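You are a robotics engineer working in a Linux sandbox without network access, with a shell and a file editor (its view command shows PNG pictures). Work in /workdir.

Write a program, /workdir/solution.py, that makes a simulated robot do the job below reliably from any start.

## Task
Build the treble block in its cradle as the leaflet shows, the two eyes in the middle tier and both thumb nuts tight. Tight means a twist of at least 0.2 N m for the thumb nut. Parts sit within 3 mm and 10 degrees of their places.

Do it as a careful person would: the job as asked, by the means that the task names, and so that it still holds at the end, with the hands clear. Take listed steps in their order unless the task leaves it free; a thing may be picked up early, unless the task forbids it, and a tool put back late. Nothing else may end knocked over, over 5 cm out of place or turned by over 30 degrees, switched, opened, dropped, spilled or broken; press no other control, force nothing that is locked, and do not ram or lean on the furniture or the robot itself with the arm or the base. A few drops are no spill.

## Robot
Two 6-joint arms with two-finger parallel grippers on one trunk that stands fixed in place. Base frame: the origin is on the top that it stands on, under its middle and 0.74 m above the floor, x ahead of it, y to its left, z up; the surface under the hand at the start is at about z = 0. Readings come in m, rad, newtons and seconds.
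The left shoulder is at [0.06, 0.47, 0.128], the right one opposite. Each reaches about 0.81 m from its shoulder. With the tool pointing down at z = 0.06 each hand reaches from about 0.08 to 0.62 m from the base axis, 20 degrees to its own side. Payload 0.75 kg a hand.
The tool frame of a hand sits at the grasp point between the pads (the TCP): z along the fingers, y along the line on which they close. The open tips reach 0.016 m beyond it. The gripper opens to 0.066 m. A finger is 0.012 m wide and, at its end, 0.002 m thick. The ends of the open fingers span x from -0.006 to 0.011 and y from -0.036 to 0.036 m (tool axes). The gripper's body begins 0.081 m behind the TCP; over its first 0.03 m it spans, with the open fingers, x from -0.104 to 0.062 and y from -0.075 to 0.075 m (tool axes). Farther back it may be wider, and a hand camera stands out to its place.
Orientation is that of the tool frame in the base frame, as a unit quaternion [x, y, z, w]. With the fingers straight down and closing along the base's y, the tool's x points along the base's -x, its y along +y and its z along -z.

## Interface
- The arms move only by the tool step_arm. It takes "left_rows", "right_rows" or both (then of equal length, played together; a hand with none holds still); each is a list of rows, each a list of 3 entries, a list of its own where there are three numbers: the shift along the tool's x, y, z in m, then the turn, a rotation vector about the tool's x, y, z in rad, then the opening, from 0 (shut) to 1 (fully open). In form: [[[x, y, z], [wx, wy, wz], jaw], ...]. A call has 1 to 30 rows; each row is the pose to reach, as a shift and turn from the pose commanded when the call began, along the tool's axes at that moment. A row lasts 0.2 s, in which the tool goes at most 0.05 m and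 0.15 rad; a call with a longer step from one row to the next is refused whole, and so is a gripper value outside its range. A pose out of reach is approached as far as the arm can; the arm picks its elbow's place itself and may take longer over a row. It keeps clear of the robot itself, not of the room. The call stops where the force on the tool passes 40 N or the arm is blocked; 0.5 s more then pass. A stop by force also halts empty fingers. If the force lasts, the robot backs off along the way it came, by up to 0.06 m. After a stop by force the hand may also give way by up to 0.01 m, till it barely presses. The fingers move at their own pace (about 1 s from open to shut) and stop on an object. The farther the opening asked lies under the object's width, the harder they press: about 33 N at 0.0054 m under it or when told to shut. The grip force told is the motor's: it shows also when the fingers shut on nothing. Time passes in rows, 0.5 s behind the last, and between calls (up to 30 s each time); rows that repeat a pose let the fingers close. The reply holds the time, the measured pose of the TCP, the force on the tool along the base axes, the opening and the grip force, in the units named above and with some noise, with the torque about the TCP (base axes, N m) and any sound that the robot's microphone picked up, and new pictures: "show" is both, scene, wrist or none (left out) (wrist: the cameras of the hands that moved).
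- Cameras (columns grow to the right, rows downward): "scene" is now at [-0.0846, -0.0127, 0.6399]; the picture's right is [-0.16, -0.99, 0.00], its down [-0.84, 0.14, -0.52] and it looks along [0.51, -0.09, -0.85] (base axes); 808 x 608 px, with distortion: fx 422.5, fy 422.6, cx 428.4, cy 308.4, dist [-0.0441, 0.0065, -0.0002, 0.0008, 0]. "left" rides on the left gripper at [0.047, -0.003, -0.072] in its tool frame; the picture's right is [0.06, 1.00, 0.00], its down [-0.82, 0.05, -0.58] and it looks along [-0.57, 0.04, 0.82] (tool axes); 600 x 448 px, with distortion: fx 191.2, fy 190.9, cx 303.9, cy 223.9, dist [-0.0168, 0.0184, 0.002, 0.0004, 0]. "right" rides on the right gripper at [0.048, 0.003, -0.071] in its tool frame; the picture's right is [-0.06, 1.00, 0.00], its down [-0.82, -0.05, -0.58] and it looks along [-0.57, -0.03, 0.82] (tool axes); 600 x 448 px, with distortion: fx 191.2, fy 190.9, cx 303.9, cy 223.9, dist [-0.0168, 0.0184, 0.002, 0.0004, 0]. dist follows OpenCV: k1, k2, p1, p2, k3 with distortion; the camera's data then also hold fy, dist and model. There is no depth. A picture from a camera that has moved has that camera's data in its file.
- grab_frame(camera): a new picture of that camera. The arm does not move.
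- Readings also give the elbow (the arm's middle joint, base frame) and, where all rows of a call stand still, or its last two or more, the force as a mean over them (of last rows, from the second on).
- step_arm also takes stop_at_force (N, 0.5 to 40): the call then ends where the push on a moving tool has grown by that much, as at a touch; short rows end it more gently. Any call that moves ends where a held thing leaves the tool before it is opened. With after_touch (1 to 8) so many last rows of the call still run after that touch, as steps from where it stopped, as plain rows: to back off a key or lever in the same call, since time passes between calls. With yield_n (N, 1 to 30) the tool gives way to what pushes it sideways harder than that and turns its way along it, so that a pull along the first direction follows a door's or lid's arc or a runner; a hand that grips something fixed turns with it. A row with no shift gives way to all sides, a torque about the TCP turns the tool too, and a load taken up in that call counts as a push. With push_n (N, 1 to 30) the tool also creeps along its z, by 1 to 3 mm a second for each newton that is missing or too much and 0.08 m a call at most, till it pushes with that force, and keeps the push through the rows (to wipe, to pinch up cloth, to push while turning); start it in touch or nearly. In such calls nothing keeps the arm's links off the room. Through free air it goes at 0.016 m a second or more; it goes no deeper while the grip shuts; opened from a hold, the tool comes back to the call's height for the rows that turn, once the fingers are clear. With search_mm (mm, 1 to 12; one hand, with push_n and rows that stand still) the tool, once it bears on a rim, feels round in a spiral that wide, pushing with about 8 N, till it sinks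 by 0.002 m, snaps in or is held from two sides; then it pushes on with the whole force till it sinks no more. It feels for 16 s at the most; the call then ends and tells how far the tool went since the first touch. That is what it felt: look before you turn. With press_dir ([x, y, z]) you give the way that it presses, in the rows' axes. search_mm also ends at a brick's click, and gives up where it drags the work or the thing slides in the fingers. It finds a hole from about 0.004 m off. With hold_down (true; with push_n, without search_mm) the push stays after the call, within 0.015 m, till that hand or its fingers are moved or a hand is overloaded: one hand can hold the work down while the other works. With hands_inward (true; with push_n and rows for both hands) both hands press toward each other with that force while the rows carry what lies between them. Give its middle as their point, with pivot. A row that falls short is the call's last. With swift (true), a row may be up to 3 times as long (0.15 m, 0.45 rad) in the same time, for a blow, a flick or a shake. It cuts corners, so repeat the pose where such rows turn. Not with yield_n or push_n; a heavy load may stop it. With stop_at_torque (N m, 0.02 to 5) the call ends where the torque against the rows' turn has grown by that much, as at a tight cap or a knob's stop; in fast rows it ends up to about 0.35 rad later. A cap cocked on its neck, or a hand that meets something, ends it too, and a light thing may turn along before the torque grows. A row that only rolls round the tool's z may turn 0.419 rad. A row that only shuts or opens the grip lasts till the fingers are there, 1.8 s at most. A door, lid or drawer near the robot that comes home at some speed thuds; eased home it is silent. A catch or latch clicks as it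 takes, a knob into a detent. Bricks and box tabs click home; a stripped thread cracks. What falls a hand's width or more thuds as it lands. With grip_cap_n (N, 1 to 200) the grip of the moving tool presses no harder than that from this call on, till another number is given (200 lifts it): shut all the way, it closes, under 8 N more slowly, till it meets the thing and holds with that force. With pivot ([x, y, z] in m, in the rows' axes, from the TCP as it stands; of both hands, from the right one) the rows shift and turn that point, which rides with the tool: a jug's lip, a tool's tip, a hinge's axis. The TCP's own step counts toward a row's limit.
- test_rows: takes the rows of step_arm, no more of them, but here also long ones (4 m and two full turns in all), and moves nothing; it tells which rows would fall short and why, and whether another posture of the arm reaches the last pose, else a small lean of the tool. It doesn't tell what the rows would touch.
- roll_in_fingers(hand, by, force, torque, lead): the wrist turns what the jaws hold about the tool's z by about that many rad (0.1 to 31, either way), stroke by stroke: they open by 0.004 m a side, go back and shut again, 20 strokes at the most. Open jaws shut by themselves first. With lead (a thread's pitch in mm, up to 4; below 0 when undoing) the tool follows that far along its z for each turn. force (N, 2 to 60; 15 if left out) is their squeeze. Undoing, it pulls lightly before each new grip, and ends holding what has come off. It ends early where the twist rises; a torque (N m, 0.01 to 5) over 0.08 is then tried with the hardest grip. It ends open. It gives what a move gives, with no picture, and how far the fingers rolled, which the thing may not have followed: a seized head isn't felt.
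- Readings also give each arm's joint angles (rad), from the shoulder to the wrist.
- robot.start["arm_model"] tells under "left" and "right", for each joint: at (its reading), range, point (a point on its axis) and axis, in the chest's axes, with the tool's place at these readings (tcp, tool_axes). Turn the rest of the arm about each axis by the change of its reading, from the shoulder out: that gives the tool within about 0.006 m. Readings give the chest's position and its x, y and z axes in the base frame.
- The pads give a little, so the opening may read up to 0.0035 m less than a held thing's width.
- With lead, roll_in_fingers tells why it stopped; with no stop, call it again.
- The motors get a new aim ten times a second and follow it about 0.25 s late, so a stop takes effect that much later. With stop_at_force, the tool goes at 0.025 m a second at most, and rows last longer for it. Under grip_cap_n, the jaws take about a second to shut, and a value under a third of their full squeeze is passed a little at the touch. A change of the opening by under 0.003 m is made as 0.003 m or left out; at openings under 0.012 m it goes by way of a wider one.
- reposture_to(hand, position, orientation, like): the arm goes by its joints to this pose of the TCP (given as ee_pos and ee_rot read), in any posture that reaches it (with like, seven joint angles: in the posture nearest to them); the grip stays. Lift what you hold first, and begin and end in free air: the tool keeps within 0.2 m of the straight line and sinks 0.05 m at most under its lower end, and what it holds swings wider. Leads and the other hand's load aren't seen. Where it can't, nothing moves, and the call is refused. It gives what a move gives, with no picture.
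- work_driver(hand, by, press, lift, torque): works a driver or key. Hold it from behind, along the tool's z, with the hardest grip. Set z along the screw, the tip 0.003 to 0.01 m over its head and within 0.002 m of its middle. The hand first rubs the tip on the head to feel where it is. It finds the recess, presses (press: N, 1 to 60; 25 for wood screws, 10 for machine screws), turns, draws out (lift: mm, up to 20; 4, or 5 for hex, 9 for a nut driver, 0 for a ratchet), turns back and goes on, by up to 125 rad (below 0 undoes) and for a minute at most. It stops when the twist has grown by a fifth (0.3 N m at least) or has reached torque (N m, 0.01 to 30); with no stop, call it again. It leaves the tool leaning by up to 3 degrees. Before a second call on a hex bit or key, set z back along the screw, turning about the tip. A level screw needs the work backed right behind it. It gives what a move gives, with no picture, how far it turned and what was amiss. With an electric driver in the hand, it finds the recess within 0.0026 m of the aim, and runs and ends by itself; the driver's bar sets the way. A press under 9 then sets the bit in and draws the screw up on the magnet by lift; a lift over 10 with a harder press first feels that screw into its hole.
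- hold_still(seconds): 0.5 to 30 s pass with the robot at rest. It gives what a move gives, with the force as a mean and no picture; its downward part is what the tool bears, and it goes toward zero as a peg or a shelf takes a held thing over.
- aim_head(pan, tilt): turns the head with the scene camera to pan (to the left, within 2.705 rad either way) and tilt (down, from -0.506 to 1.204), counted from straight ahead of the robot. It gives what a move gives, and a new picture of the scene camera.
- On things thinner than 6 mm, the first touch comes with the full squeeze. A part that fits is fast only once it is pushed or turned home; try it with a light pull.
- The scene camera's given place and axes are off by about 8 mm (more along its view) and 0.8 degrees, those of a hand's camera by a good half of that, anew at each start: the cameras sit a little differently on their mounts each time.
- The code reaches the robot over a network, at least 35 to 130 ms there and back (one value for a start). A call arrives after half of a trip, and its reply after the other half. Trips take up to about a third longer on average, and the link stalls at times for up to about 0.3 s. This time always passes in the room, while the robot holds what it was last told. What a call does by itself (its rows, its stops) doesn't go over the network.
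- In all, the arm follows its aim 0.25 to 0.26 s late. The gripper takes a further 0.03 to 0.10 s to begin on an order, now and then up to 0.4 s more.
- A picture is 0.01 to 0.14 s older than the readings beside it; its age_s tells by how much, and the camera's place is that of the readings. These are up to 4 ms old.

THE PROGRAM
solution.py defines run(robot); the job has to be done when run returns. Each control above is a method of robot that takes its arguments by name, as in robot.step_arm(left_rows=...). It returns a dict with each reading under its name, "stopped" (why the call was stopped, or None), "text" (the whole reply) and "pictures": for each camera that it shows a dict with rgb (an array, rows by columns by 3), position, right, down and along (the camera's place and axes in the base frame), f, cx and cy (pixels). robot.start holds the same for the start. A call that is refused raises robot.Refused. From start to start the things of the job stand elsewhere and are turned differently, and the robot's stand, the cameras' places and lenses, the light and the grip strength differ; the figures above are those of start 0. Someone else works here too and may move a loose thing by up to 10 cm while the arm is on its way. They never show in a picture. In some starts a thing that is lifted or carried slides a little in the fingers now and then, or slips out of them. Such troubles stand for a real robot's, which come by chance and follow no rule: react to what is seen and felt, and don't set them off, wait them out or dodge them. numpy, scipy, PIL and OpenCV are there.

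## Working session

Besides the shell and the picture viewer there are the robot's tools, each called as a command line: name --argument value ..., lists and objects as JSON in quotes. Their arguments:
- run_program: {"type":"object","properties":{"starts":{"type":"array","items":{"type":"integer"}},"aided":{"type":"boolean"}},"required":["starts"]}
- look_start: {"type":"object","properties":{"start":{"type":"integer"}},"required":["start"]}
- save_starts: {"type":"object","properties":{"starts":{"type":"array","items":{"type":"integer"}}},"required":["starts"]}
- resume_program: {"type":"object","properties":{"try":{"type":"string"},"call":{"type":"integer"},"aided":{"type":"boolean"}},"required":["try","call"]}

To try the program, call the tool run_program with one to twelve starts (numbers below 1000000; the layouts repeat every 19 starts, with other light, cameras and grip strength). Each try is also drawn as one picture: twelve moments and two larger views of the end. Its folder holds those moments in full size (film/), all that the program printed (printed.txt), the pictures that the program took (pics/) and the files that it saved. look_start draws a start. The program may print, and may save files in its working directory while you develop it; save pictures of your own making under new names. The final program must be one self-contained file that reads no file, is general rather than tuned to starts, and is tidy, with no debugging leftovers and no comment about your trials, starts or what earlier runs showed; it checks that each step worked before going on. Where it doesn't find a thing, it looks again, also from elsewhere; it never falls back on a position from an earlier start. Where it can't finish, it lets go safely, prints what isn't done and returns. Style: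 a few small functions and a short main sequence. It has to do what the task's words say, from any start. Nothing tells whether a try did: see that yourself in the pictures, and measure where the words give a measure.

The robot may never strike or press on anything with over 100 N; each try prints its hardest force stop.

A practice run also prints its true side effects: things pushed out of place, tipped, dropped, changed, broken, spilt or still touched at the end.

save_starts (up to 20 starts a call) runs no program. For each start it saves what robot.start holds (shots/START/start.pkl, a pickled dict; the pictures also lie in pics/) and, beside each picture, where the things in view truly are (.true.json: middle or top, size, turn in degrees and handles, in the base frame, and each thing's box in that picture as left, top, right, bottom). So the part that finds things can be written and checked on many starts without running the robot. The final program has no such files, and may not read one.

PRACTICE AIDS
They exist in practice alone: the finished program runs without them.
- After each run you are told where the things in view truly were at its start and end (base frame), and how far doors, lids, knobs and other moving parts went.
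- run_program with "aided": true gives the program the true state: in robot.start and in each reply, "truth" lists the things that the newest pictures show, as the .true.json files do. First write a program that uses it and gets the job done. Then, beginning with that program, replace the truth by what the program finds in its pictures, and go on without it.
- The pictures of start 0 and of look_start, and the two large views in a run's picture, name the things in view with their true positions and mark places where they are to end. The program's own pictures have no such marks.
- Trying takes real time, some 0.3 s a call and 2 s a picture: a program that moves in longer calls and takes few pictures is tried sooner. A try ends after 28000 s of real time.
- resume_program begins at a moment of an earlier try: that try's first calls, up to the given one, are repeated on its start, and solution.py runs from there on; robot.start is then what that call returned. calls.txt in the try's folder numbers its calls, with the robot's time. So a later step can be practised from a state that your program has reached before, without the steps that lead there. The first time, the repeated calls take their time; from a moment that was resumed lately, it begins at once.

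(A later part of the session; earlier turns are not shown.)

```bash
cd /workdir && cat s/e_arm.py s/f_plan.py
```

```text
# ---------------------------------------------------------------- the arms

OPENING = 66 * MM
EASE_IN = np.array([1, 0.6, 0.35, 0.2, 0.1, 0.05, 0.02, 0, 0])


class Arm:
    """One arm. q is in the robot's readings; tool poses are true ones, through the calibration."""

    def __init__(self, robot, side):
        self.robot, self.side = robot, side
        self.signs = np.array([-1, 1, 1, -1, 1, -1]) if side == "left" else np.ones(6)
        self.offsets = Error(np.array([25, 25, 25, 45, 45, 45]) * 1e-3)
        self.flex = Error(np.array([0, 1.5, 2, 10, 10, 0]) * 1e-3)
        self.base = Error(spread(2, 3))
        self.local = Error(spread(0.5, 2.5))
        self.camera = Camera(side, self)
        self.errors = [self.offsets, self.flex, self.base, self.local, self.camera.error]
        self.jaw, self.load, self.pictured = OPENING, None, np.eye(4)
        self.way, self.trim, self.push = np.zeros(6), np.zeros((2, 6)), np.zeros(6)
        self.read(robot.start)
        self.take_aim()

    def read(self, reply):
        """The angles read coarsely; the places of the tool and the elbow sharpen them."""
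        q = np.delete(reply[self.side + "_joint angles"], 2) * self.signs
        T, axes, at = chain(q, self.side)
        slope = np.vstack([np.cross(axes, T[:3, 3] - at).T, np.cross(axes, at[2] - at).T * [1, 1, 0, 0, 0, 0]])
        miss = np.r_[reply[self.side + "_ee_pos"] - T[:3, 3], reply[self.side + "_elbow"] - at[2]]
        self.set_joints(q + np.linalg.solve(slope.T @ slope + 0.02 * np.eye(6), slope.T @ miss))
        self.width, self.reply = reply[self.side + "_gripper_width"], reply

    def set_joints(self, q):
        self.q, self.torques = q, weight_torques(q, self.side)

    def take_aim(self):
        """Rows count from the commanded pose, so make that a known one."""
        self.goal = self.q.copy()
        self.command = self.aim_for(self.q, np.zeros(6))
        T = forward(self.command, self.side)
        try:
            self.read(self.robot.reposture_to(hand=self.side, position=T[:3, 3].tolist(),
                                              orientation=Rotation.from_matrix(T[:3, :3]).as_quat().tolist()))
        except self.robot.Refused as why:
            print("refused", why)  #DBG
            self.command = self.q.copy()

    def true_joints(self, q=None):
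        torques = self.torques if q is None else weight_torques(q, self.side)
        return (self.q if q is None else q) + self.offsets.value + self.flex.value * torques

    def tool(self, q=None):
        return twist(self.base.value) @ forward(self.true_joints(q), self.side) @ twist(self.local.value)

    def joints_for(self, T):
        q = inverse(inv(twist(self.base.value)) @ T @ inv(twist(self.local.value)), self.side) - self.offsets.value
        return q - self.flex.value * weight_torques(q, self.side)

    def links(self):
        T, axes, at = chain(self.true_joints(), self.side)
        gear, base = np.vstack([np.cross(at, axes).T, axes.T]), twist(self.base.value)
        return [(self.offsets, base, gear), (self.flex, base, gear * self.torques), (self.base, base, np.eye(6)),
                (self.local, self.tool(), np.eye(6))]

    def aim_for(self, q, way, force=0.0):
        """The command that brings the joints to q against weight and friction, and presses straight down there."""
        torques = weight_torques(q, self.side, force)
        sag = torques * [0, 3.1, 1.8, 17, 7, 0] + [0, 3.7, 0, 0, 1.5, 0]
        friction = np.array([2.7, 9.5 + 1.45 * abs(torques[1]), 8, 2.5, 4, 4])
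        trim = (self.trim[0] * (1 - way) + (self.trim[1] + self.push) * (1 + way)) / 2
        return q + (way * friction - sag) * 1e-3 + trim

    def play(self, commands, show=False):
        """Sends joint commands as rows."""
        steps = [self.command]
        for q in commands:
            move = untwist(inv(forward(steps[-1], self.side)) @ forward(q, self.side))
            n = int(max(np.linalg.norm(move[:3]) / 0.046, np.linalg.norm(move[3:]) / 0.14)) + 1
            steps += list(np.linspace(steps[-1], q, n + 1)[1:])
        for first in range(1, len(steps), 30):
            back, part = inv(forward(self.command, self.side)), steps[first:first + 30]
            self.send([untwist(back @ forward(q, self.side)) for q in part], part[-1], show and first + 30 >= len(steps))

    def send(self, moves, command, show, **options):
        """One call of the robot. Raises Stopped if the arm is stopped or falls short."""
        options[self.side + "_rows"] = [[m[:3].tolist(), m[3:].tolist(), self.jaw / OPENING] for m in moves]
        self.read(self.robot.step_arm(**options, show="wrist" if show else "none"))
        self.command = command
        if self.reply["stopped"] or "short by" in self.reply["text"]:
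            why = self.reply["stopped"] or "out of reach"
            print("  STOP", why, [l for l in self.reply["text"].split("\n") if "short by" in l], self.reply[self.side + "_wrist_torque"], self.width)  #DBG
            self.take_aim()
            raise Stopped(f"the {self.side} arm was held up: {why}")

    def follow(self, path, show=False, learn=0.0, force=0.0):
        """Goes through these joint angles, a row to each."""
        commands, turning_point = [], self.goal.copy()
        for q in map(self.clear_of_base, path):
            moving = abs(q - turning_point) > 1e-3
            way = np.where(moving, np.sign(q - turning_point), self.way)
            if way[1] != self.way[1]:
                self.push = np.zeros(6)
                commands.append(self.aim_for(self.goal, way))
            turning_point = np.where(moving | (way * (q - turning_point) > 0), q, turning_point)
            self.way, self.goal = way, q
            commands.append(self.aim_for(q, way, force * min(1, (len(commands) + 1) / 4)))
        self.play(commands, show)
        self.trim[(self.way > 0).astype(int), range(6)] += learn * np.clip(self.goal - self.q, -0.01, 0.01)

    def clear_of_base(self, q):
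        """The robot keeps the fingers farther from the arm's base a little above the table than on it."""
        T = forward(q, self.side)
        out = (T[:3, 3] - shoulder(self.side)) * [1, 1, 0]
        short = np.interp(T[2, 3], [0.016, 0.032, 0.095, 0.125], [0.118, 0.138, 0.138, 0.11]) / np.linalg.norm(out) - 1
        return inverse(shifted(T, out * short), self.side) if short > 0 else q

    def line(self, T, show=False, step=8 * MM):
        """Goes straight to T, slowing down at the end."""
        start = self.tool(self.goal)
        move = untwist(inv(start) @ T)
        n = int(np.linalg.norm(move[:3]) / step) + 2
        shares = np.r_[np.arange(1, n) / n, 1 - 0.4 / n, 1, 1]
        self.follow([self.joints_for(start @ twist(move * share)) for share in shares], show)

    def come_down(self, T, height, show=False, learn=0.5):
        """Comes down on T from above and a little aside, which leaves every joint's friction on a known side."""
        aside = np.cross(UP, T[:3, 3] - shoulder(self.side)) * 0.2 * height
        above = np.array([self.joints_for(shifted(T, UP * height * share + aside * share ** 2)) for share in EASE_IN])
        above[:, 1] = np.minimum(above[:, 1], above[-1, 1] - height * EASE_IN)
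        self.follow([*np.linspace(self.goal, above[0], 4)[1:], *above], show, learn)

    def wiggle(self, radius, show=False):
        """Circles round the goal with the waist and the wrist alone, which leaves the push as it is."""
        angle = np.linspace(0, 6 * np.pi, 25)
        swing = np.zeros((len(angle), 6))
        swing[:, [0, 4, 5]] = np.c_[np.cos(angle) / 0.45, np.sin(angle) / HAND, np.sin(1.5 * angle) / 0.08]
        self.follow([*(self.goal + swing * radius * np.sin(angle / 6)[:, None]), self.goal, self.goal], show)

    def roll(self, angle, step, show=False, **options):
        """Waits for the fingers, then turns the last joint alone to this angle, by rows of one step."""
        by = angle - self.command[5]
        turns = [*np.linspace(0, by, int(abs(by) / step) + 2), by]
        self.way[5], self.goal = np.sign(by), np.r_[self.goal[:5], angle]
        self.send(np.outer(turns, np.eye(6)[5]), np.r_[self.command[:5], angle], show, **options)

    def by_shoulder(self, depth):
        return np.eye(6)[1] * depth / gap(self.tool(), pose(p=shoulder(self.side)))

    def sink(self, depth):
        """Waits for the fingers, then goes down by the shoulder alone."""
        self.way[1] = 1
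        self.follow(np.linspace(self.goal, self.goal + self.by_shoulder(depth), int(depth / (2 * MM)) + 2))

    def nod_up(self, height):
        self.follow(np.linspace(self.goal, self.goal - self.by_shoulder(height), 3)[1:])

    def bear_down(self, depth):
        """Makes up for the shoulder's friction, which has left the hand this much too high."""
        self.push += self.by_shoulder(depth) * (self.way[1] > 0)
        self.sink(0)

    def is_borne(self):
        """Whether something pushes the tool up by more than the joints' friction does."""
        return self.reply[self.side + "_contact_force"][2] > 11

    def set_jaw(self, width, show=False):
        self.jaw = float(np.clip(width, 0, OPENING))
        self.play([self.command] * 3, show)

    def cloud(self):
        """Points on the hand and on what it holds, in the tool's frame."""
        points = HAND_POINTS + HAND_SPREAD * max(self.width, self.jaw)
        if self.load is None:
            return points
        return np.vstack([points] + [apply(self.load.T, prism.rims[:, :3]) for prism in SHAPES[self.load.kind]])

    def travel(self, q, relief, show=False):
        """Goes to the joint angles q on an arch that clears the relief."""
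        n = int(max(abs(q - self.goal) @ [0.6, 0.6, 0.4, 0.2, 0.2, 0] / 0.03, abs(q - self.goal).max() / 0.1)) + 2
        path, cloud = np.linspace(self.goal, q, n + 1), self.cloud()[::3]
        lift = np.zeros(n + 1)
        for k in range(n + 1):
            while lift[k] < 0.3 and not relief.passes(apply(self.tool(self.raised(path[k], lift[k])), cloud)):
                lift[k] += 0.008
        lift = np.minimum(np.maximum.accumulate(lift), np.maximum.accumulate(lift[::-1])[::-1])
        lift = np.max([lift, np.r_[lift[1:], 0], np.r_[0, lift[:-1]]], 0)
        lift = np.max([height - 0.02 * abs(np.arange(n + 1) - k) for k, height in enumerate(lift)], 0)
        rise = [self.raised(self.goal, h) for h in np.arange(0.02, lift[0], 0.02)]
        sink = [self.raised(q, h) for h in np.arange(0.02, lift[-1], 0.02)[::-1]]
        self.follow([*rise, *map(self.raised, path, lift), *sink, q, q, q], show)

    def rise(self, height, show=False):
        self.follow([self.raised(self.goal, h) for h in [*np.arange(0.012, height, 0.012), height, height]], show)

    def raised(self, q, lift):
        """The joint angles for the same pose higher up, drawn in where that is out of reach."""
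        T = shifted(forward(q, self.side), UP * lift)
        wrist = T[:3, 3] - T[:3, 2] * HAND - shoulder(self.side)
        reach = max(0.598, np.linalg.norm(wrist - UP * lift))
        inward = min(0, np.sqrt(max(reach ** 2 - wrist[2] ** 2, 0.01)) / np.hypot(*wrist[:2]) - 1)
        higher = inverse(shifted(T, wrist * [inward, inward, 0]), self.side)
        higher[5] += np.round((q[5] - higher[5]) / (2 * np.pi)) * 2 * np.pi
        return np.clip(higher, np.minimum(LOWEST, q), np.maximum(HIGHEST, q))


# ---------------------------------------------------------------- room to move

SNUG, EASY, WIDE = 3, 9, 41  # by how many mm things are widened in the relief
CORNER = np.array([-0.25, -0.95])


class Relief:
    """How high everything stands, on a grid of 1 mm."""

    def __init__(self, things, table, leaflet, floor=0.0):
        self.floor, height = floor, np.zeros((1900, 1250), np.uint8)
        x, y = (CORNER[k] + np.arange(n) * MM for k, n in enumerate(height.shape[::-1]))
        height[(y < table[0, 1] - 0.06) | (y > table[1, 1] + 0.06)] = 100
        height[:, x > table[1, 0] + 0.01] = 255
        if leaflet is not None:
            rows = (y > leaflet[0, 1] - 0.004) & (y < leaflet[1, 1] + 0.004)
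            height[rows] = np.maximum(height[rows], np.clip((x - leaflet[0, 0] + 0.008) * 1700, 0, 255))
        blocks = [(circle(0.06), 0.255)] + [(circle(0.109, *shoulder(side)[:2]), 0.17) for side in SIDES]
        for thing in things:
            for points in (apply(thing.T, prism.outline()) for prism in SHAPES[thing.kind]):
                hull = cv2.convexHull(points[:, :2].astype(np.float32))[:, 0]
                blocks.append((hull if tilt_of(thing.T) > 0.1 else points[:len(points) // 2, :2], points[:, 2].max()))
        for outline, top in sorted(blocks, key=lambda block: block[1]):
            cells = np.round((outline - CORNER) / MM).astype(np.int32)
            cv2.fillPoly(height, [cells], min(255, int(top / MM + 0.7)))
        height = np.maximum(height, np.uint8(floor / MM))
        self.maps = {n: cv2.dilate(height, cv2.getStructuringElement(cv2.MORPH_ELLIPSE if n < 20 else 0, (n, n)))
                     for n in (SNUG, EASY, WIDE)}

    def heights(self, points, width):
        cells = np.clip(((points[:, :2] - CORNER) / MM + 0.5).astype(int), 0, (1249, 1899))
        return self.maps[width][cells[:, 1], cells[:, 0]] * MM

    def clearance(self, points, width):
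        return (points[:, 2] - self.heights(points, width)).min()

    def meets(self, eye, spot):
        """Where the line of sight to a spot on the table comes close over the relief."""
        ray = np.linspace(eye, spot, 200)
        return ray[np.argmax(ray[:, 2] <= self.heights(ray, SNUG) + SIGHT_LEVEL + 1e-6)]

    def rests(self, points):
        """By how much these points would rise to lie on the table, on what is under most of them, or on all."""
        heights = self.heights(points, SNUG)
        rises = np.array([0, np.median(heights), (heights - points[:, 2]).max() + points[:, 2].min()])
        return rises[np.unique(np.round(rises / 0.008), return_index=True)[1]] - points[:, 2].min()

    def passes(self, points):
        """Whether the points are well clear, also of a low part that has been moved unseen."""
        return self.clearance(points, WIDE) > 0.012 and points[:, 2].min() > 0.024


# ---------------------------------------------------------------- choosing grips

PLAY, SHORT_OF_FLOOR, FARTHEST_DROP, HOVER = 4 * MM, 1.5 * MM, 15 * MM, 40 * MM
FALLEN, STOPOVER = 0.8, 2.0  # the tilt from which a part counts as fallen over; the cost of laying one down
TIPS = np.array([[-3.5, 0, 16], [8.5, 0, 16]]) * MM


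class Grip:
    """A way to hold a part: the tool's pose in the part's frame, and the width between the pads."""

    def __init__(self, width, lean, x=0, yaw=0, z=0, cost=0.0, pinch=(2.5, 0, 10)):
        R = turn(2, yaw) @ turn(1, -np.radians(lean)) @ DOWN
        at = (np.array([x, 0, 0]) - R @ pinch) * MM
        self.tool = pose(R, (at[0], at[1], z * MM + SHORT_OF_FLOOR - (TIPS @ R[2]).min()))
        self.width, self.cost = width * MM, cost + ((lean + 5) / 22) ** 2
        self.opening, self.is_straight = min(OPENING, self.width + 2 * PLAY), lean == 0
        self.cloud = HAND_POINTS + HAND_SPREAD * self.opening


def make_grips():
    leans, ends, sides = range(-35, 26, 10), (0, np.pi), (np.pi / 2, -np.pi / 2)
    plate = [Grip(58 - (x / 19) ** 2, lean, x, cost=abs(x) / 10 + (x / 20) ** 4)
             for lean in (*leans, 35) for x in (0, 12, -12, 24, -24)]
    corners = [Grip(53.6, lean, -9, yaw, cost=2) for lean in leans for yaw in ends]
    return {
        "bolted cheek": [Grip(12, lean, 0, yaw, 70) for lean in leans for yaw in np.radians(range(-90, 90, 30))],
        "partition": plate, "strapped cheek": plate, "large eye": corners,
        "wooden spacer": corners + [Grip(28, lean, 3, yaw) for lean in leans for yaw in sides],
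        "small eye": corners + [Grip(53.4, lean, 15.7, yaw) for lean in leans for yaw in sides],
        "bush": [Grip(19.4, lean) for lean in leans], "sheave": [Grip(51.7, lean) for lean in leans],
        "nut": [Grip(25.2, lean, z=3.5, pinch=(0, 0, 10)) for lean in (-35, -25, -15, 0, 15, 25)],
    }


GRIPS = make_grips()
PEEKS = [Grip(58, lean, 10, z=50) for lean in (-45, -25, -5, 15)]


class Seat:
    """Where a part is to go, counted from the thing that takes it, and the heights at which it has to thread on."""

    def __init__(self, T, base=None, rims=(0.0,)):
        self.T, self.base, self.rims = T, base, rims

    def place(self, height=0.0):
        return (self.base.T if self.base else np.eye(4)) @ shifted(self.T, UP * height)

    def turned(self, yaw):
        return Seat(self.T @ flat(yaw=yaw), self.base, self.rims)


class Way:
    """The easiest way for an arm to come down on a part at T with a grip, of the turns that look alike."""

    def __init__(self, arm, grip, alike, T, relief, rise, may_drop=0.0):
        self.arm, self.grip, self.cost = arm, grip, np.inf
        if gap(T, pose(p=shoulder(arm.side))) > 0.74:
            return
        for yaw in np.arange(alike) * 2 * np.pi / alike:
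            tool = T @ flat(yaw=yaw) @ grip.tool
            low, high = (inverse(shifted(tool, UP * h), arm.side) - arm.offsets.value for h in (0, rise))
            room = min(room_to_limits(low), room_to_limits(high))
            if room < 0.02 or abs(high - low).max() > 1:
                continue
            stretch = max(0, 1 - high[2]) / 0.12  # near full stretch the shoulder's friction spoils a descent
            cost = 0.15 / (room + 0.03) + stretch ** 2 + 0.5 * low[3] ** 2 + 0.05 * low[5] ** 2
            if cost < self.cost:
                hand = apply(tool, grip.cloud)
                drop, brush = (max(0, -relief.clearance(hand, width)) for width in (SNUG, EASY))
                cost += drop / 0.004 + min(brush / 0.006, 3)
                if drop <= may_drop and cost < self.cost:
                    self.cost, self.yaw, self.drop, self.tool, self.q = cost, yaw, drop, shifted(tool, UP * drop), low


def effort(take, put):
    """The cost of a move. The bolted cheek swings in the fingers if it is made to lean on the way."""
    cost = take.cost + take.grip.cost + put.cost
    if take.thing.kind == "bolted cheek" and cost < np.inf:
        cost += 20 * tilt_of(forward((take.q + put.q) / 2, take.arm.side) @ inv(take.grip.tool)) ** 2
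    return cost


def cheapest(ways, count):
    return sorted((way for way in ways if way.cost < np.inf), key=lambda way: way.cost + way.grip.cost)[:count]


def free_spots(relief, kind, givers, takers):
    """Bare places on the table, those that suit both arms first."""
    radius = max(np.linalg.norm(prism.loops[0], axis=1).max() for prism in SHAPES[kind])
    spots = np.mgrid[0.13:0.56:0.015, -0.42:0.43:0.015].reshape(2, -1).T
    spots = np.array([s for s in spots if not relief.heights(s + circle(min(radius, 0.03) - 0.005), WIDE).any()])
    strain = sum((np.hypot(*(spots - shoulder(ways[0].arm.side)[:2]).T) - 0.38) ** 4 for ways in (givers, takers))
    chosen = []
    for spot in spots[np.argsort(strain)]:
        if all(np.hypot(*(spot - other)) > 0.025 for other in chosen):
            chosen.append(spot)
    return chosen[:16]


def plan_stopover(relief, kind, givers, takers):
    """Where one hand can lay a part down so that it can be taken anew: cost, way to take, way to put, seat."""
    best, alike = (np.inf,), LOOKS_ALIKE[kind]
    outline = np.vstack([prism.rims[::4, :3] for prism in SHAPES[kind]])
    for spot in free_spots(relief, kind, givers, takers):
        for yaw in np.arange(0, 2 * np.pi / alike, np.pi / 6):
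            T = flat(*spot, yaw)
            if not relief.heights(apply(T, outline), EASY).any():
                onward = min(Way(w.arm, w.grip, alike, T, relief, HOVER).cost + w.cost + w.grip.cost for w in takers)
                for take in givers if onward < best[0] else ():
                    put = Way(take.arm, take.grip, alike, T, relief, HOVER)
                    best = min(best, (effort(take, put) + onward, take, put, Seat(T)), key=lambda plan: plan[0])
    return best


def plan_righting(world, thing):
    """How to take a part that has fallen over, and where the tool lets it go, rolled back so far that it drops upright."""
    kind, relief, best = thing.kind, world.relief(without=thing), (np.inf,)
    body, yaw = apply(thing.T, BODIES[kind]), np.arctan2(*thing.T[1::-1, 2])
    across = body @ turn(2, yaw)[:, 1]
    middle = sum(body[abs(across - end) < 0.3 * MM].mean(0) for end in (across.min(), across.max())) / 2
    bed = flat(*middle[:2], yaw, max(body[:, 2].min(), middle[2] - 0.01))
    for arm, lean, about, roll in itertools.product(world.arms, (-35, -5, 40), (0, np.pi), np.radians((-75, 0, 75))):
        grip = Grip(np.ptp(across) / MM, lean, yaw=about)
        grip.tool = inv(thing.T) @ bed @ grip.tool
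        take, rolled = Way(arm, grip, 1, thing.T, relief, HOVER, 3 * MM), pose(turn(1, roll)) @ inv(bed) @ thing.T
        take.thing, tilt = thing, tilt_of(rolled)
        lowest = apply(rolled, BODIES[kind])[:, 2].min(), apply(rolled @ grip.tool, grip.cloud)[:, 2].min() - MM
        if take.cost < np.inf and grip.width < OPENING - PLAY and lowest[0] - lowest[1] < 5 * MM:
            cost = take.cost + 8 * (tilt if kind in ONE_WAY_UP else min(tilt, np.pi - tilt))
            for spot, heading in itertools.product(free_spots(relief, kind, [take], [take]), np.arange(8) * np.pi / 4):
                T = flat(*spot, heading, -min(lowest)) @ rolled
                put = Way(arm, grip, 1, T, relief, HOVER)
                best = min(best, (cost + put.cost, take, T @ grip.tool), key=lambda plan: plan[0])
    if best[0] == np.inf:
        raise Failure(f"no way was found to set the {kind} upright")
    print("plan righting", kind, "%.1f" % best[0], best[1].arm.side, "w %.0f tilt %.0f -> %.0f" % (best[1].grip.width / MM, np.degrees(tilt_of(thing.T)), np.degrees(tilt_of(best[2] @ inv(best[1].grip.tool)))), "take %.1f" % best[1].cost)  #DBG
    return best[1:]


def plan_move(world, things, seat, failed):
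    """The next move that brings one of these like things nearer the seat: way to take, way to put, seat."""
    kind, relief, takes, puts = things[0].kind, world.relief(), [], {}
    rise = seat.rims[0] + 0.016
    for arm in world.arms:
        for grip in GRIPS[kind]:
            if kind != "nut" or grip.is_straight:
                puts[arm, grip] = Way(arm, grip, LOOKS_ALIKE[kind], seat.place(), relief, rise, FARTHEST_DROP)
    for thing in things:
        around = world.relief(without=thing)
        for arm in world.arms:
            for grip in GRIPS[kind]:
                spare = SHAPES[kind][0].z1 - apply(grip.tool, TIPS)[:, 2].min() - 4 * MM
                takes.append(Way(arm, grip, LOOKS_ALIKE[kind], thing.T, around, HOVER, max(0, spare)))
                takes[-1].thing = thing
                takes[-1].cost += 1.5 * sum(way.arm is arm and way.grip is grip for way in failed if way)
    direct = [(effort(take, put), take, put, seat) for take in takes if (put := puts.get((take.arm, take.grip)))]
    best = min(direct, key=lambda plan: plan[0], default=(np.inf,))
    givers, takers = cheapest(takes, 5), cheapest(puts.values(), 3)
    if givers and takers and best[0] > STOPOVER + 1 + sum(w.cost + w.grip.cost for w in (givers[0], takers[0])):
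        cost, *stopover = plan_stopover(relief, kind, givers, takers)
        best = min(best, (cost + STOPOVER, *stopover), key=lambda plan: plan[0])
    if best[0] == np.inf:
        raise Failure(f"no way was found to bring a {kind} to its place")
    print("plan", kind, "%.1f" % best[0], best[1].arm.side, "direct" if best[3] is seat else "stopover", "w %.0f lean %.0f drop %.0f" % (best[1].grip.width / MM, np.degrees(np.arcsin(-best[1].grip.tool[2, 0])), best[2].drop / MM), "take %.1f put %.1f" % (best[1].cost, best[2].cost), best[1].thing.T[:2, 3].round(2))  #DBG
    return best[1:]
```

```bash
cd /workdir && cat s/g_world.py; cat mk; cat w/log2.py
```

```text
# ---------------------------------------------------------------- looking

STOCK = {"cradle": 1, "bolted cheek": 1, "partition": 2, "strapped cheek": 1, "wooden spacer": 4,
         "small eye": 1, "large eye": 1, "bush": 3, "sheave": 3, "nut": 2}
TWINS = {"bush": "nut", "nut": "bush", "small eye": "large eye", "large eye": "small eye"}
FAIR_FIT, GOOD_FIT = 0.75, 1.0  # the share of edges that fit, plus half the score of the colours
# Turn toward the middle, radius, height, lean, side lean and roll of the tool for each calibration picture.
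SWEEP = ((0.1, 0.46, 0.18, 0.0, 0.0, 0.0), (0.15, 0.3, 0.17, -0.2, 0.2, 0.9), (0.6, 0.27, 0.21, 0.1, 0.0, -0.7),
         (1.15, 0.3, 0.17, -0.1, -0.2, 0.2), (1.2, 0.47, 0.17, 0.1, 0.0, 1.5), (0.9, 0.5, 0.17, 0.25, 0.0, 2.6),
         (0.8, 0.38, 0.24, 0.3, 0.3, 1.0), (1.0, 0.5, 0.17, 0.45, -0.1, -0.1), (0.95, 0.52, 0.16, 0.2, 0.1, -1.3),
         (0.6, 0.46, 0.17, 0.1, -0.3, -2.4), (0.45, 0.38, 0.2, 0.4, -0.3, -0.6))


def likely_poses(table, relief, kind, spot):
    """Of all the ways in which a part may lie at this spot, those that suit the colours best, upright or not."""
    body, sight, poses = BODIES[kind], (spot - table.eye) / (spot - table.eye)[2], []
    for k, up in enumerate(np.linspace(1, -1, 120)[:120 if kind == "nut" else 70]):
        for spin in np.arange(0, 2 * np.pi / LOOKS_ALIKE[kind], 0.3):
            R = turn(2, 2.4 * k) @ turn(1, np.arccos(up)) @ turn(2, spin)
            T = pose(R, spot - R @ (body.min(0) + body.max(0)) / 2)
            poses += [shifted(T, sight * rise) for rise in relief.rests(apply(T, body[::2]))
                      if spot[2] + rise < table.eye[2] - 0.05]
    if np.ptp(body) < 0.03:
        return poses
    fits = [table.match(kind, T, np.full(2, int(np.ptp(body) / 4 / CELL) + 4)) for T in poses]
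    poses = [T for _, _, T in sorted(fits, key=lambda fit: -fit[0] * max(fit[1], 0))]
    return [T for T in poses if tilt_of(T) < 0.01][:8] + poses[:40]


class World:
    """The arms, the things on the table, and the looking that keeps both known."""

    def __init__(self, robot):
        self.robot, self.belief, self.head = robot, Belief(), Camera("scene")
        self.arms = [Arm(robot, side) for side in SIDES]
        self.things, self.table, self.leaflet = [], TABLE, None
        self.errors = [self.head.error] + [error for arm in self.arms for error in arm.errors]
        for error in self.errors:
            self.belief.doubt(error, error.sigma)

    def loose(self, kind=None):
        return [t for t in self.things if not t.built and not t.holder and kind in (None, t.kind)]

    def one(self, kind):
        if kind in self.missing():
            raise Trouble(f"the {kind} was not found")
        return next(thing for thing in self.things if thing.kind == kind)

    def relief(self, without=None, floor=0.0):
        return Relief([t for t in self.things if not t.holder and t is not without], self.table, self.leaflet, floor)

    def obstacles(self):
        """The relief to keep clear of. While the tall bolted cheek is lost, it may stand anywhere."""
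        return self.relief(floor=STUD_TOP + 0.012 if "bolted cheek" in self.missing() else 0.0)

    def park(self, arm):
        q = np.array([0.1 * SIDES[arm.side], -0.3, 1.6, 0, 1.7, 0])
        if abs(arm.goal - q).max() > 0.01:
            arm.travel(q, self.obstacles())

    def make_room(self, arm):
        for other in self.arms:
            if other is not arm:
                self.park(other)

    def view(self, camera, reply):
        """The camera's picture, less what the hands, the arms and the leaflet hide."""
        view, back = camera.view(reply), inv(camera.place())
        ball = np.vstack([np.eye(3), -np.eye(3)]) * 0.055
        for arm in self.arms:
            hand = apply(back @ arm.tool(), HAND_POINTS + HAND_SPREAD * arm.width)
            pieces = [hand[HAND_SPREAD[:, 1] > 0], hand[HAND_SPREAD[:, 1] < 0]]
            if arm is not camera.arm:
                at = chain(arm.q, arm.side)[2]
                joints = [at[0] * [1, 1, 0], at[0], at[2], at[3]]
                pieces += [hand[HAND_SPREAD[:, 1] == 0]]
                pieces += [apply(back, np.vstack([a + ball, b + ball])) for a, b in zip(joints, joints[1:])]
            for piece in pieces:
                if (piece[:, 2] > 0.01).any():
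                    view.cover(piece[piece[:, 2] > 0.01], 4)
        if self.leaflet is not None:
            sheet = apply(back, np.vstack([np.linspace(a, b, 9) for a in self.leaflet for b in self.leaflet]))
            if (sheet[:, 2] > 0.01).any():
                view.cover(sheet[sheet[:, 2] > 0.01], 3)
        return view

    def sightings(self, view, camera, known=(), least=0.38):
        """What the picture shows on the table besides the known things: kind, pose and quality, best first."""
        table, found = TableMap(view, camera.place(), self.table), []
        for thing in known:
            table.strike(thing.kind, thing.place())
        for kind, T, score in table.things(STOCK):
            fits = [(k, *fit_level([(view, camera.place())], k, T)) for k in {kind, TWINS.get(kind, kind)}]
            kind, T, share = max(fits, key=lambda fit: fit[2])
            if share > least and share + score > least + 0.6:
                found.append((kind, T, share + score))
        return sorted(found, key=lambda sighting: -sighting[2])

    def missing(self):
        return [kind for kind, n in STOCK.items() if sum(thing.kind == kind for thing in self.things) < n]

    def add(self, kind, T, sigma=LYING):
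        self.things.append(Thing(kind, T))
        self.belief.doubt(self.things[-1], sigma)
        return self.things[-1]

    def forget(self, *things):
        self.things = [thing for thing in self.things if thing not in things]

    def drift(self, arm):
        """What the last picture told about this arm's local error fades as the hand moves on."""
        move = untwist(inv(arm.pictured) @ forward(arm.q, arm.side))
        keep = 0.95 * np.exp(-np.linalg.norm(move[:3]) / 0.15 - np.linalg.norm(move[3:]) / 0.7)
        arm.local.value, arm.pictured = arm.local.value * keep, forward(arm.q, arm.side)
        self.belief.doubt(arm.local, arm.local.sigma * np.sqrt(1 - keep ** 2), keep)

    def edges_in(self, view, camera, things):
        """The visible edges of each of these things."""
        back, eye = inv(camera.place()), camera.place()[:3, 3]
        near = [(t, back @ t.place()) for t in self.things
                if camera.arm is None or np.linalg.norm(t.place()[:3, 3] - eye) < 0.42]
        edges = {}
        for thing, T in near:
            if thing in things:
                others = [(t.kind, at) for t, at in near if t is not thing and
                          (t.holder or gap(t.place(), thing.place()) < (0.25 if t.kind == "bolted cheek" else 0.12))]
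                edges[thing] = visible_edges(view, thing.kind, T, others)
        return {thing: e for thing, e in edges.items() if len(e) >= 25}

    def track(self, view, camera, things, reach=4):
        """Fits the things' edges in the picture. Returns for each thing in sight the share of edges that fit."""
        edges, shares = self.edges_in(view, camera, things), {}
        shifts = {}
        for thing, e in edges.items():
            T = inv(camera.place()) @ thing.place()
            uv, normal = view.across(apply(T, e[:, :3]), e[:, 3:] @ T[:3, :3].T)[:2]
            shift, score = view.best_shift(uv, normal, reach)
            if score > 0.12:
                shifts[thing] = (e[:, :3].mean(0), view.pixels(apply(T, e[:, :3].mean(0))) + shift)

        def evidence(step):
            back, found = inv(camera.place()), []
            if step is None:
                return [(t, *spot_evidence(view, back @ t.place(), *spot, 1.5)) for t, spot in shifts.items()]
            if step == 2.5:
                edges.update(self.edges_in(view, camera, shifts))
            for thing in shifts:
                H, g, shares[thing] = edge_evidence(view, edges[thing], back @ thing.place(), step)
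                if step > 2.5 or shares[thing] > 0.35:
                    found.append((thing, H, g))
            return found

        self.belief.update(camera, evidence, (None, 4, 3, 2.5, 2, 1.5))
        return {thing: shares.get(thing, 0) for thing in edges}

    def look(self, arm, also=(), reach=4):
        """Takes in the picture of the arm's last move. Returns the share of fitting edges of each thing in sight."""
        self.drift(arm)
        arm.view = self.view(arm.camera, arm.reply)
        things = [t for t in self.things if not t.built or t.kind == "bolted cheek" or t in also]
        shares = self.track(arm.view, arm.camera, things, reach)
        self.debug(arm, shares)  #DBG
        return shares

    def go_and_look(self, arm, q):
        """Looks from these joint angles, or from wherever the arm is held up on its way there."""
        self.make_room(arm)
        try:
            arm.travel(q, self.obstacles(), show=True)
        except Stopped:
            arm.rise(0.03, show=True)
        return self.look(arm)

    def forget_moved(self, view, camera, shares):
        """Forgets the loose things that are gone from their places, or show up nearby. Tells if there are any."""
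        unseen = [thing for thing in self.loose() if shares.get(thing, 0) < 0.3]
        gone = [thing for thing in unseen if thing in shares and self.in_plain_sight(view, camera, thing)]
        for kind, T, quality in self.sightings(view, camera, self.things):
            if quality > 1.3 and kind not in self.missing() + [thing.kind for thing in gone]:
                gone += [thing for thing in unseen if thing.kind == kind and 0.015 < gap(T, thing.T) < 0.12][:1]
        gone and print("gone", [(t.kind, t.T[:2, 3].round(3), shares.get(t)) for t in gone])  #DBG
        self.forget(*gone)
        return bool(gone)

    def in_plain_sight(self, view, camera, thing):
        edges = self.edges_in(view, camera, [thing]).get(thing, ())
        near = camera.arm is None or np.linalg.norm(thing.T[:3, 3] - camera.place()[:3, 3]) < 0.25
        return near and thing.kind != "cradle" and len(edges) > 0.4 * sum(len(p.rims) for p in SHAPES[thing.kind])

    def views(self, first):
        """Pictures of the table, one after the other: the first arm's last one, the head's, and a sweep of each hand."""
        if first:
            shares = self.look(first)
            yield first.view, first.camera, shares
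        view = self.overview()
        yield view, self.head, self.track(view, self.head, self.loose())
        for arm in self.arms:
            for q in self.sweep(arm):
                shares = self.go_and_look(arm, q)
                yield arm.view, arm.camera, shares

    def recount(self, first=None):
        """Checks where things are, and goes on looking while a part is missing."""
        tried = []
        for view, camera, shares in self.views(first):
            self.forget_moved(view, camera, shares)
            if self.missing():
                table, relief = self.unexplained(view, camera), self.relief()
                for kind in self.missing():
                    spots = [relief.meets(table.eye, blob) for blob in table.blobs(kind)]
                    spots = [s for s in spots if np.hypot(s[0] - 0.06, abs(s[1]) - 0.47) > 0.112]
                    spots = [s for s in spots if all(k != kind or np.linalg.norm(s - t) > 0.02 for k, t in tried)]
                    for spot in spots[:2]:
                        if kind in self.missing():
                            tried.append((kind, spot))
                            self.examine(kind, spot)
            if not self.missing():
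                return

    def unexplained(self, view, camera):
        table = TableMap(view, camera.place(), self.table)
        table.explain([(thing.kind, thing.place()) for thing in self.things])
        return table

    def peeks(self, spot):
        """Up to three ways to look closely at a spot, from different sides."""
        relief = self.obstacles()
        ways = [Way(arm, grip, 1, flat(*spot[:2], yaw, max(spot[2], relief.floor - 0.05)), relief, 0, 0.12)
                for arm in self.arms for grip in PEEKS for yaw in np.arange(12) * np.pi / 6]
        ways, chosen = cheapest(ways, len(ways)), []
        while ways and len(chosen) < 3:
            way = ways[0]
            chosen.append(way)
            ways = [w for w in ways if gap(w.tool @ w.arm.camera.mount, way.tool @ way.arm.camera.mount) > 0.055]
            ways.sort(key=lambda other: other.cost + other.grip.cost + 3 * (other.arm is not way.arm))
        return chosen

    def examine(self, kind, spot, starts=()):
        """Looks for a part that may lie any way up near a spot, or in one of these poses. Adds it if it is there."""
        relief, starts, shots, tables, quality = self.relief(), list(starts), [], [], 0
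        ways = self.peeks(spot)
        print("examine", kind, spot.round(3), len(ways))  #DBG
        for way in ways:
            way.arm.jaw = OPENING
            self.go_and_look(way.arm, way.arm.joints_for(way.tool))
            shots.append((way.arm.view, way.arm.camera.place()))
            tables.append(self.unexplained(way.arm.view, way.arm.camera))
            spots = [relief.meets(tables[-1].eye, blob) for blob in tables[-1].blobs(kind)]
            for other in [other for other in spots if np.hypot(*(other - spot)[:2]) < 0.04][:1]:
                starts += likely_poses(tables[-1], relief, kind, other)
            if starts and len(shots) >= min(2, len(ways)):
                quality, T = self.best_pose(shots, tables, kind, starts)
            if not starts or quality > GOOD_FIT:
                break
        if quality > FAIR_FIT:
            return self.add(kind, T, LYING if T[2, 3] == 0 else spread(2, 60))

    def best_pose(self, shots, tables, kind, starts):
        """Fits a part's edges from each of these poses. Returns quality and pose of the best fit that can stand."""
        relief, fits = self.relief(), [(0, None)]
        others = [(thing.kind, thing.T) for thing in self.things if gap(thing.T, starts[0]) < 0.12]
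        rough = [fit_edges(shots, kind, start, spread(3, 100), (8, 6, 4), others) for start in starts]
        for T, _ in sorted(rough, key=lambda fit: -fit[1])[:60]:
            T, share = fit_edges(shots, kind, T, spread(3, 100), (4, 3, 2, 2), others)
            if T[2, 2] < 0 and kind not in ONE_WAY_UP:
                T = T @ pose(turn(0, np.pi), UP * BODIES[kind][:, 2].max())
            propped = relief.heights(apply(T, BODIES[kind]), SNUG).any()
            level = tilt_of(T) < (0.1 if propped else 0.6)
            if level and T[2, 3] < 4 * MM:
                T, share = fit_level(shots, kind, T, 0, others)
            rim = apply(T, np.vstack([prism.outline() for prism in SHAPES[kind]]))
            sunk = np.mean(rim[:, 2] < relief.heights(rim, SNUG) - 3 * MM)
            if share > 0.45 and relief.clearance(apply(T, BODIES[kind]), EASY) < 5 * MM:
                colour = np.mean([table.match(kind, T, np.array([1, 1]))[1] for table in tables])
                fits.append((share + colour / 2 + 0.08 * level - max(0, sunk - 0.1), T))
        quality, T = max(fits, key=lambda fit: fit[0])  #DBG
        print("fit", kind, "%.2f" % quality, T is not None and (T[:3, 3].round(3), "tilt %.0f" % np.degrees(tilt_of(T))))  #DBG
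        return max(fits, key=lambda fit: fit[0])

    def sweep(self, arm):
        """Joint angles from which the hand's camera sees its half of the table, turned all sorts of ways."""
        relief, sign = self.relief(), -SIDES[arm.side]
        for heading, radius, height, lean, side_lean, roll in SWEEP:
            R = turn(2, sign * heading)
            T = pose(R @ turn(1, -lean) @ turn(0, sign * side_lean) @ DOWN @ turn(2, sign * roll),
                     shoulder(arm.side) * [1, 1, 0] + R[:, 0] * radius + UP * height)
            q = inverse(T, arm.side)
            if room_to_limits(q) > 0 and relief.clearance(apply(T, arm.cloud()), WIDE) > 0.025:
                yield q

    def overview(self):
        for arm in self.arms:
            self.park(arm)
        return self.view(self.head, self.robot.aim_head(pan=0.0, tilt=1.0))

    def find_furniture(self):
        """Finds the table's edges and the leaflet. Returns the head's picture."""
        for arm in self.arms:
            self.park(arm)
        self.leaflet = None
        view = self.overview()
        self.table, self.leaflet = TableMap(view, self.head.place()).furniture()
        view.cover(apply(inv(self.head.place()), self.leaflet), 8)
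        return view

    def pin_down(self, view, camera):
        """Pairs what a hand camera shows with the things, under the shift that most pairs share."""
        found = self.sightings(view, camera, least=0.3)
        pairs = [(thing, T) for kind, T, _ in found for thing in self.loose(kind) if gap(T, thing.T) < 0.07]
        shifts = np.array([T[:2, 3] - thing.T[:2, 3] for thing, T in pairs]).reshape(-1, 2)
        votes = [np.exp(-((shifts - s) ** 2).sum(1) / 0.015 ** 2).sum() - 10 * np.hypot(*s) for s in shifts]
        back, middle = inv(camera.place()), UP * SIGHT_LEVEL
        spots = [(thing, view.pixels(apply(back @ T, middle))) for (thing, T), s in zip(pairs, shifts)
                 if np.hypot(*(s - shifts[np.argmax(votes)])) < 0.02]
        return spots

    def take_spots(self, view, camera, spots):
        self.belief.update(camera, lambda _: [
            (t, *spot_evidence(view, inv(camera.place()) @ t.T, UP * SIGHT_LEVEL, uv, 2)) for t, uv in spots], range(3))

    def survey(self):
        """Finds the things with the head, then calibrates the arms on them."""
        view = self.find_furniture()
        for kind, T, _ in self.sightings(view, self.head):
            if kind in self.missing() and all(gap(T, thing.T) > 0.015 for thing in self.things):
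                self.add(kind, T)
        print("table", self.table.ravel().round(3), self.leaflet[:2, :2].ravel().round(3), self.missing())  #DBG
        self.track(view, self.head, self.things)
        shots = [(self.head, view, None)]
        for arm in self.arms:
            for q in self.sweep(arm):
                arm.travel(q, self.obstacles(), show=True)
                self.drift(arm)
                view = self.view(arm.camera, arm.reply)
                self.take_spots(view, arm.camera, self.pin_down(view, arm.camera))
                shots.append((arm.camera, view, arm.q))
            self.park(arm)
        for reach in (5, 3):
            self.calibrate(shots, reach)
        self.find_furniture()
        self.recount()

    def calibrate(self, shots, reach):
        """Goes through the pictures anew, by their edges, starting from what they have given so far."""
        for error in self.errors:
            self.belief.doubt(error, error.sigma)
        for thing in self.things:
            self.belief.doubt(thing, LYING)
        now = [arm.q for arm in self.arms]
        for camera, view, q in shots:
            if camera.arm:
                camera.arm.set_joints(q)
                self.drift(camera.arm)
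            shares = self.track(view, camera, self.things, reach)
            print("poor", camera.name, " ".join(f"{s:.2f}" for s in shares.values())) if reach < 4 and np.mean(list(shares.values())) < 0.75 else 0  #DBG
        for arm, q in zip(self.arms, now):
            arm.set_joints(q)
            reach < 4 and print(arm.side, *[(e.value * 1e3).round(1) for e in arm.errors])  #DBG

#!/bin/bash
cd /workdir
if [ "$1" = final ]; then cat s/[a-z]_*.py | grep -v '#DBG' > solution.py
else cat s/[a-z]_*.py w/log2.py > solution.py; fi
if [ "$1" = from ]; then python3 - "$2" "$3" <<'P'
import sys,glob,pickle,base64,zlib
d=glob.glob(f'runs/{sys.argv[1]}*/states.pkl')[0]; n,blob=pickle.load(open(d,'rb'))[int(sys.argv[2])]
open('solution.py','a').write(f"import base64,zlib\nRESUME=({n},zlib.decompress(base64.b64decode({base64.b64encode(zlib.compress(blob))!r}))); RESUME_STEP={sys.argv[2]}\n")
print(d.split('/')[1],'call',n)
P
fi
[ -n "$X" ] && echo "$X" >> solution.py
python3 -m py_compile solution.py

# ---- dev wrapper
import pickle as _pk, io as _io, time as _tm
np.set_printoptions(precision=3, suppress=True, linewidth=170)
class Logged:
    def __init__(s, robot):
        s._r=robot; s.start=robot.start; s.Refused=robot.Refused; s.log=[('start',{},s._strip(robot.start),None)]; s.base=0; s.t0=_tm.time()
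    def _strip(s,r):
        r=dict(r)
        r['pictures']={c:{k:(cv2.imencode('.png',v,[cv2.IMWRITE_PNG_COMPRESSION,1])[1] if k=='rgb' else v) for k,v in p.items()} for c,p in r.get('pictures',{}).items()}
        return r
    def __getattr__(s,name):
        f=getattr(s._r,name)
        def call(**kw):
            if _tm.time()-s.t0>LIMIT: raise KeyError('dev time limit')
            r=f(**kw); s.log.append((name,kw,s._strip(r),None)); return r
        return call
CLASSES={k:v for k,v in globals().items() if isinstance(v,type)}
LOOKS=[]; STATES={}; DETAIL=[]
def _debug(w,arm,shares):
    cam=arm.camera.place()
    LOOKS.append((len(w.robot.log)-1 if hasattr(w.robot,'log') else 0,arm.side,cam,[(t.kind,t.place(),shares.get(t),bool(t.holder),t.built) for t in w.things],cv2.imencode('.png',arm.view.free)[1],arm.tool()))
World.debug=_debug
class _P(_pk.Pickler):
    def persistent_id(s,o):
        if isinstance(o,Logged): return 'robot'
        if isinstance(o,View): return 'none'
        if isinstance(o,dict) and 'pictures' in o: return 'reply'
        if isinstance(o,type) and CLASSES.get(o.__name__) is o: return o.__name__
class _U(_pk.Unpickler):
    def persistent_load(s,n): return {'robot':ROBOT,'none':None,'reply':ROBOT.start}[n] if n in('robot','none','reply') else CLASSES[n]
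_fit=fit_part; _steps=steps; _print=print
def print(*a):
    line=' '.join(map(str,a)); DETAIL.append(f'[{ROBOT.base+len(ROBOT.log)-1} L{len(LOOKS)-1}] {line}')
    if not line.startswith(('  ','plan','left [','right [','table','poor')): _print(DETAIL[-1])
def fit_part(world,*step):
    f=_io.BytesIO(); _P(f).dump(world); k=_steps().index(step); STATES[k]=(ROBOT.base+len(ROBOT.log)-1,f.getvalue()); print('  STEP',k,step[0])
    CUR[0]=k
    return _fit(world,*step)
LIMIT=5400; CUR=[0]; FAULTS={}; FAULT_X=.36; _carry=carry
def carry(world,arm,seat):
    f=FAULTS.pop(CUR[0],None) if world.one('cradle').T[0,3]<FAULT_X else None
    if not f: return _carry(world,arm,seat)
    arm.line(shifted(arm.tool(arm.goal),UP*.03)); rel=world.relief()
    above=seat.place(seat.rims[0]+.02)@inv(arm.load.T); T=arm.tool(arm.goal+f[0]*(arm.joints_for(above)-arm.goal)); T[2,3]=max(T[2,3],f[2])
    c=[T@pose(turn(ax,s*np.radians(f[1]))) for ax in(1,0) for s in(1,-1)]; T=max(c,key=lambda T:min(room_to_limits(arm.joints_for(T)),.3))
    while not rel.passes(apply(T,arm.cloud())): T=shifted(T,UP*.005)
    arm.travel(arm.joints_for(T),rel); print('PRACTICE DROP',arm.load.kind,arm.load.place()[:3,3].round(3)); arm.set_jaw(OPENING); arm.set_jaw(0)
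    raise Stopped('practice drop')
_run=run
def run(robot):
    global ROBOT,World,steps
    ROBOT=Logged(robot); t=_tm.time()
    if robot.start['t']>0:
        ROBOT.base,blob=RESUME; w=_U(_io.BytesIO(blob)).load(); w.survey=lambda:None; World=lambda r:w; steps=lambda:_steps()[RESUME_STEP:]
        for a in w.arms: a.read(robot.start); a.push=np.zeros(6)
        type(w).survey=lambda s:None; del w.survey
    try: _run(ROBOT)
    except (Trouble,KeyError) as e: print('TROUBLE',repr(e))
    finally:
        _pk.dump(ROBOT.log,open('log.pkl','wb')); _pk.dump(LOOKS,open('looks.pkl','wb')); _pk.dump(STATES,open('states.pkl','wb'))
        open('detail.txt','w').write('\n'.join(DETAIL)+'\n'); _print('real %.0f cpu %.0f'%(_tm.time()-t,_tm.process_time()))
```

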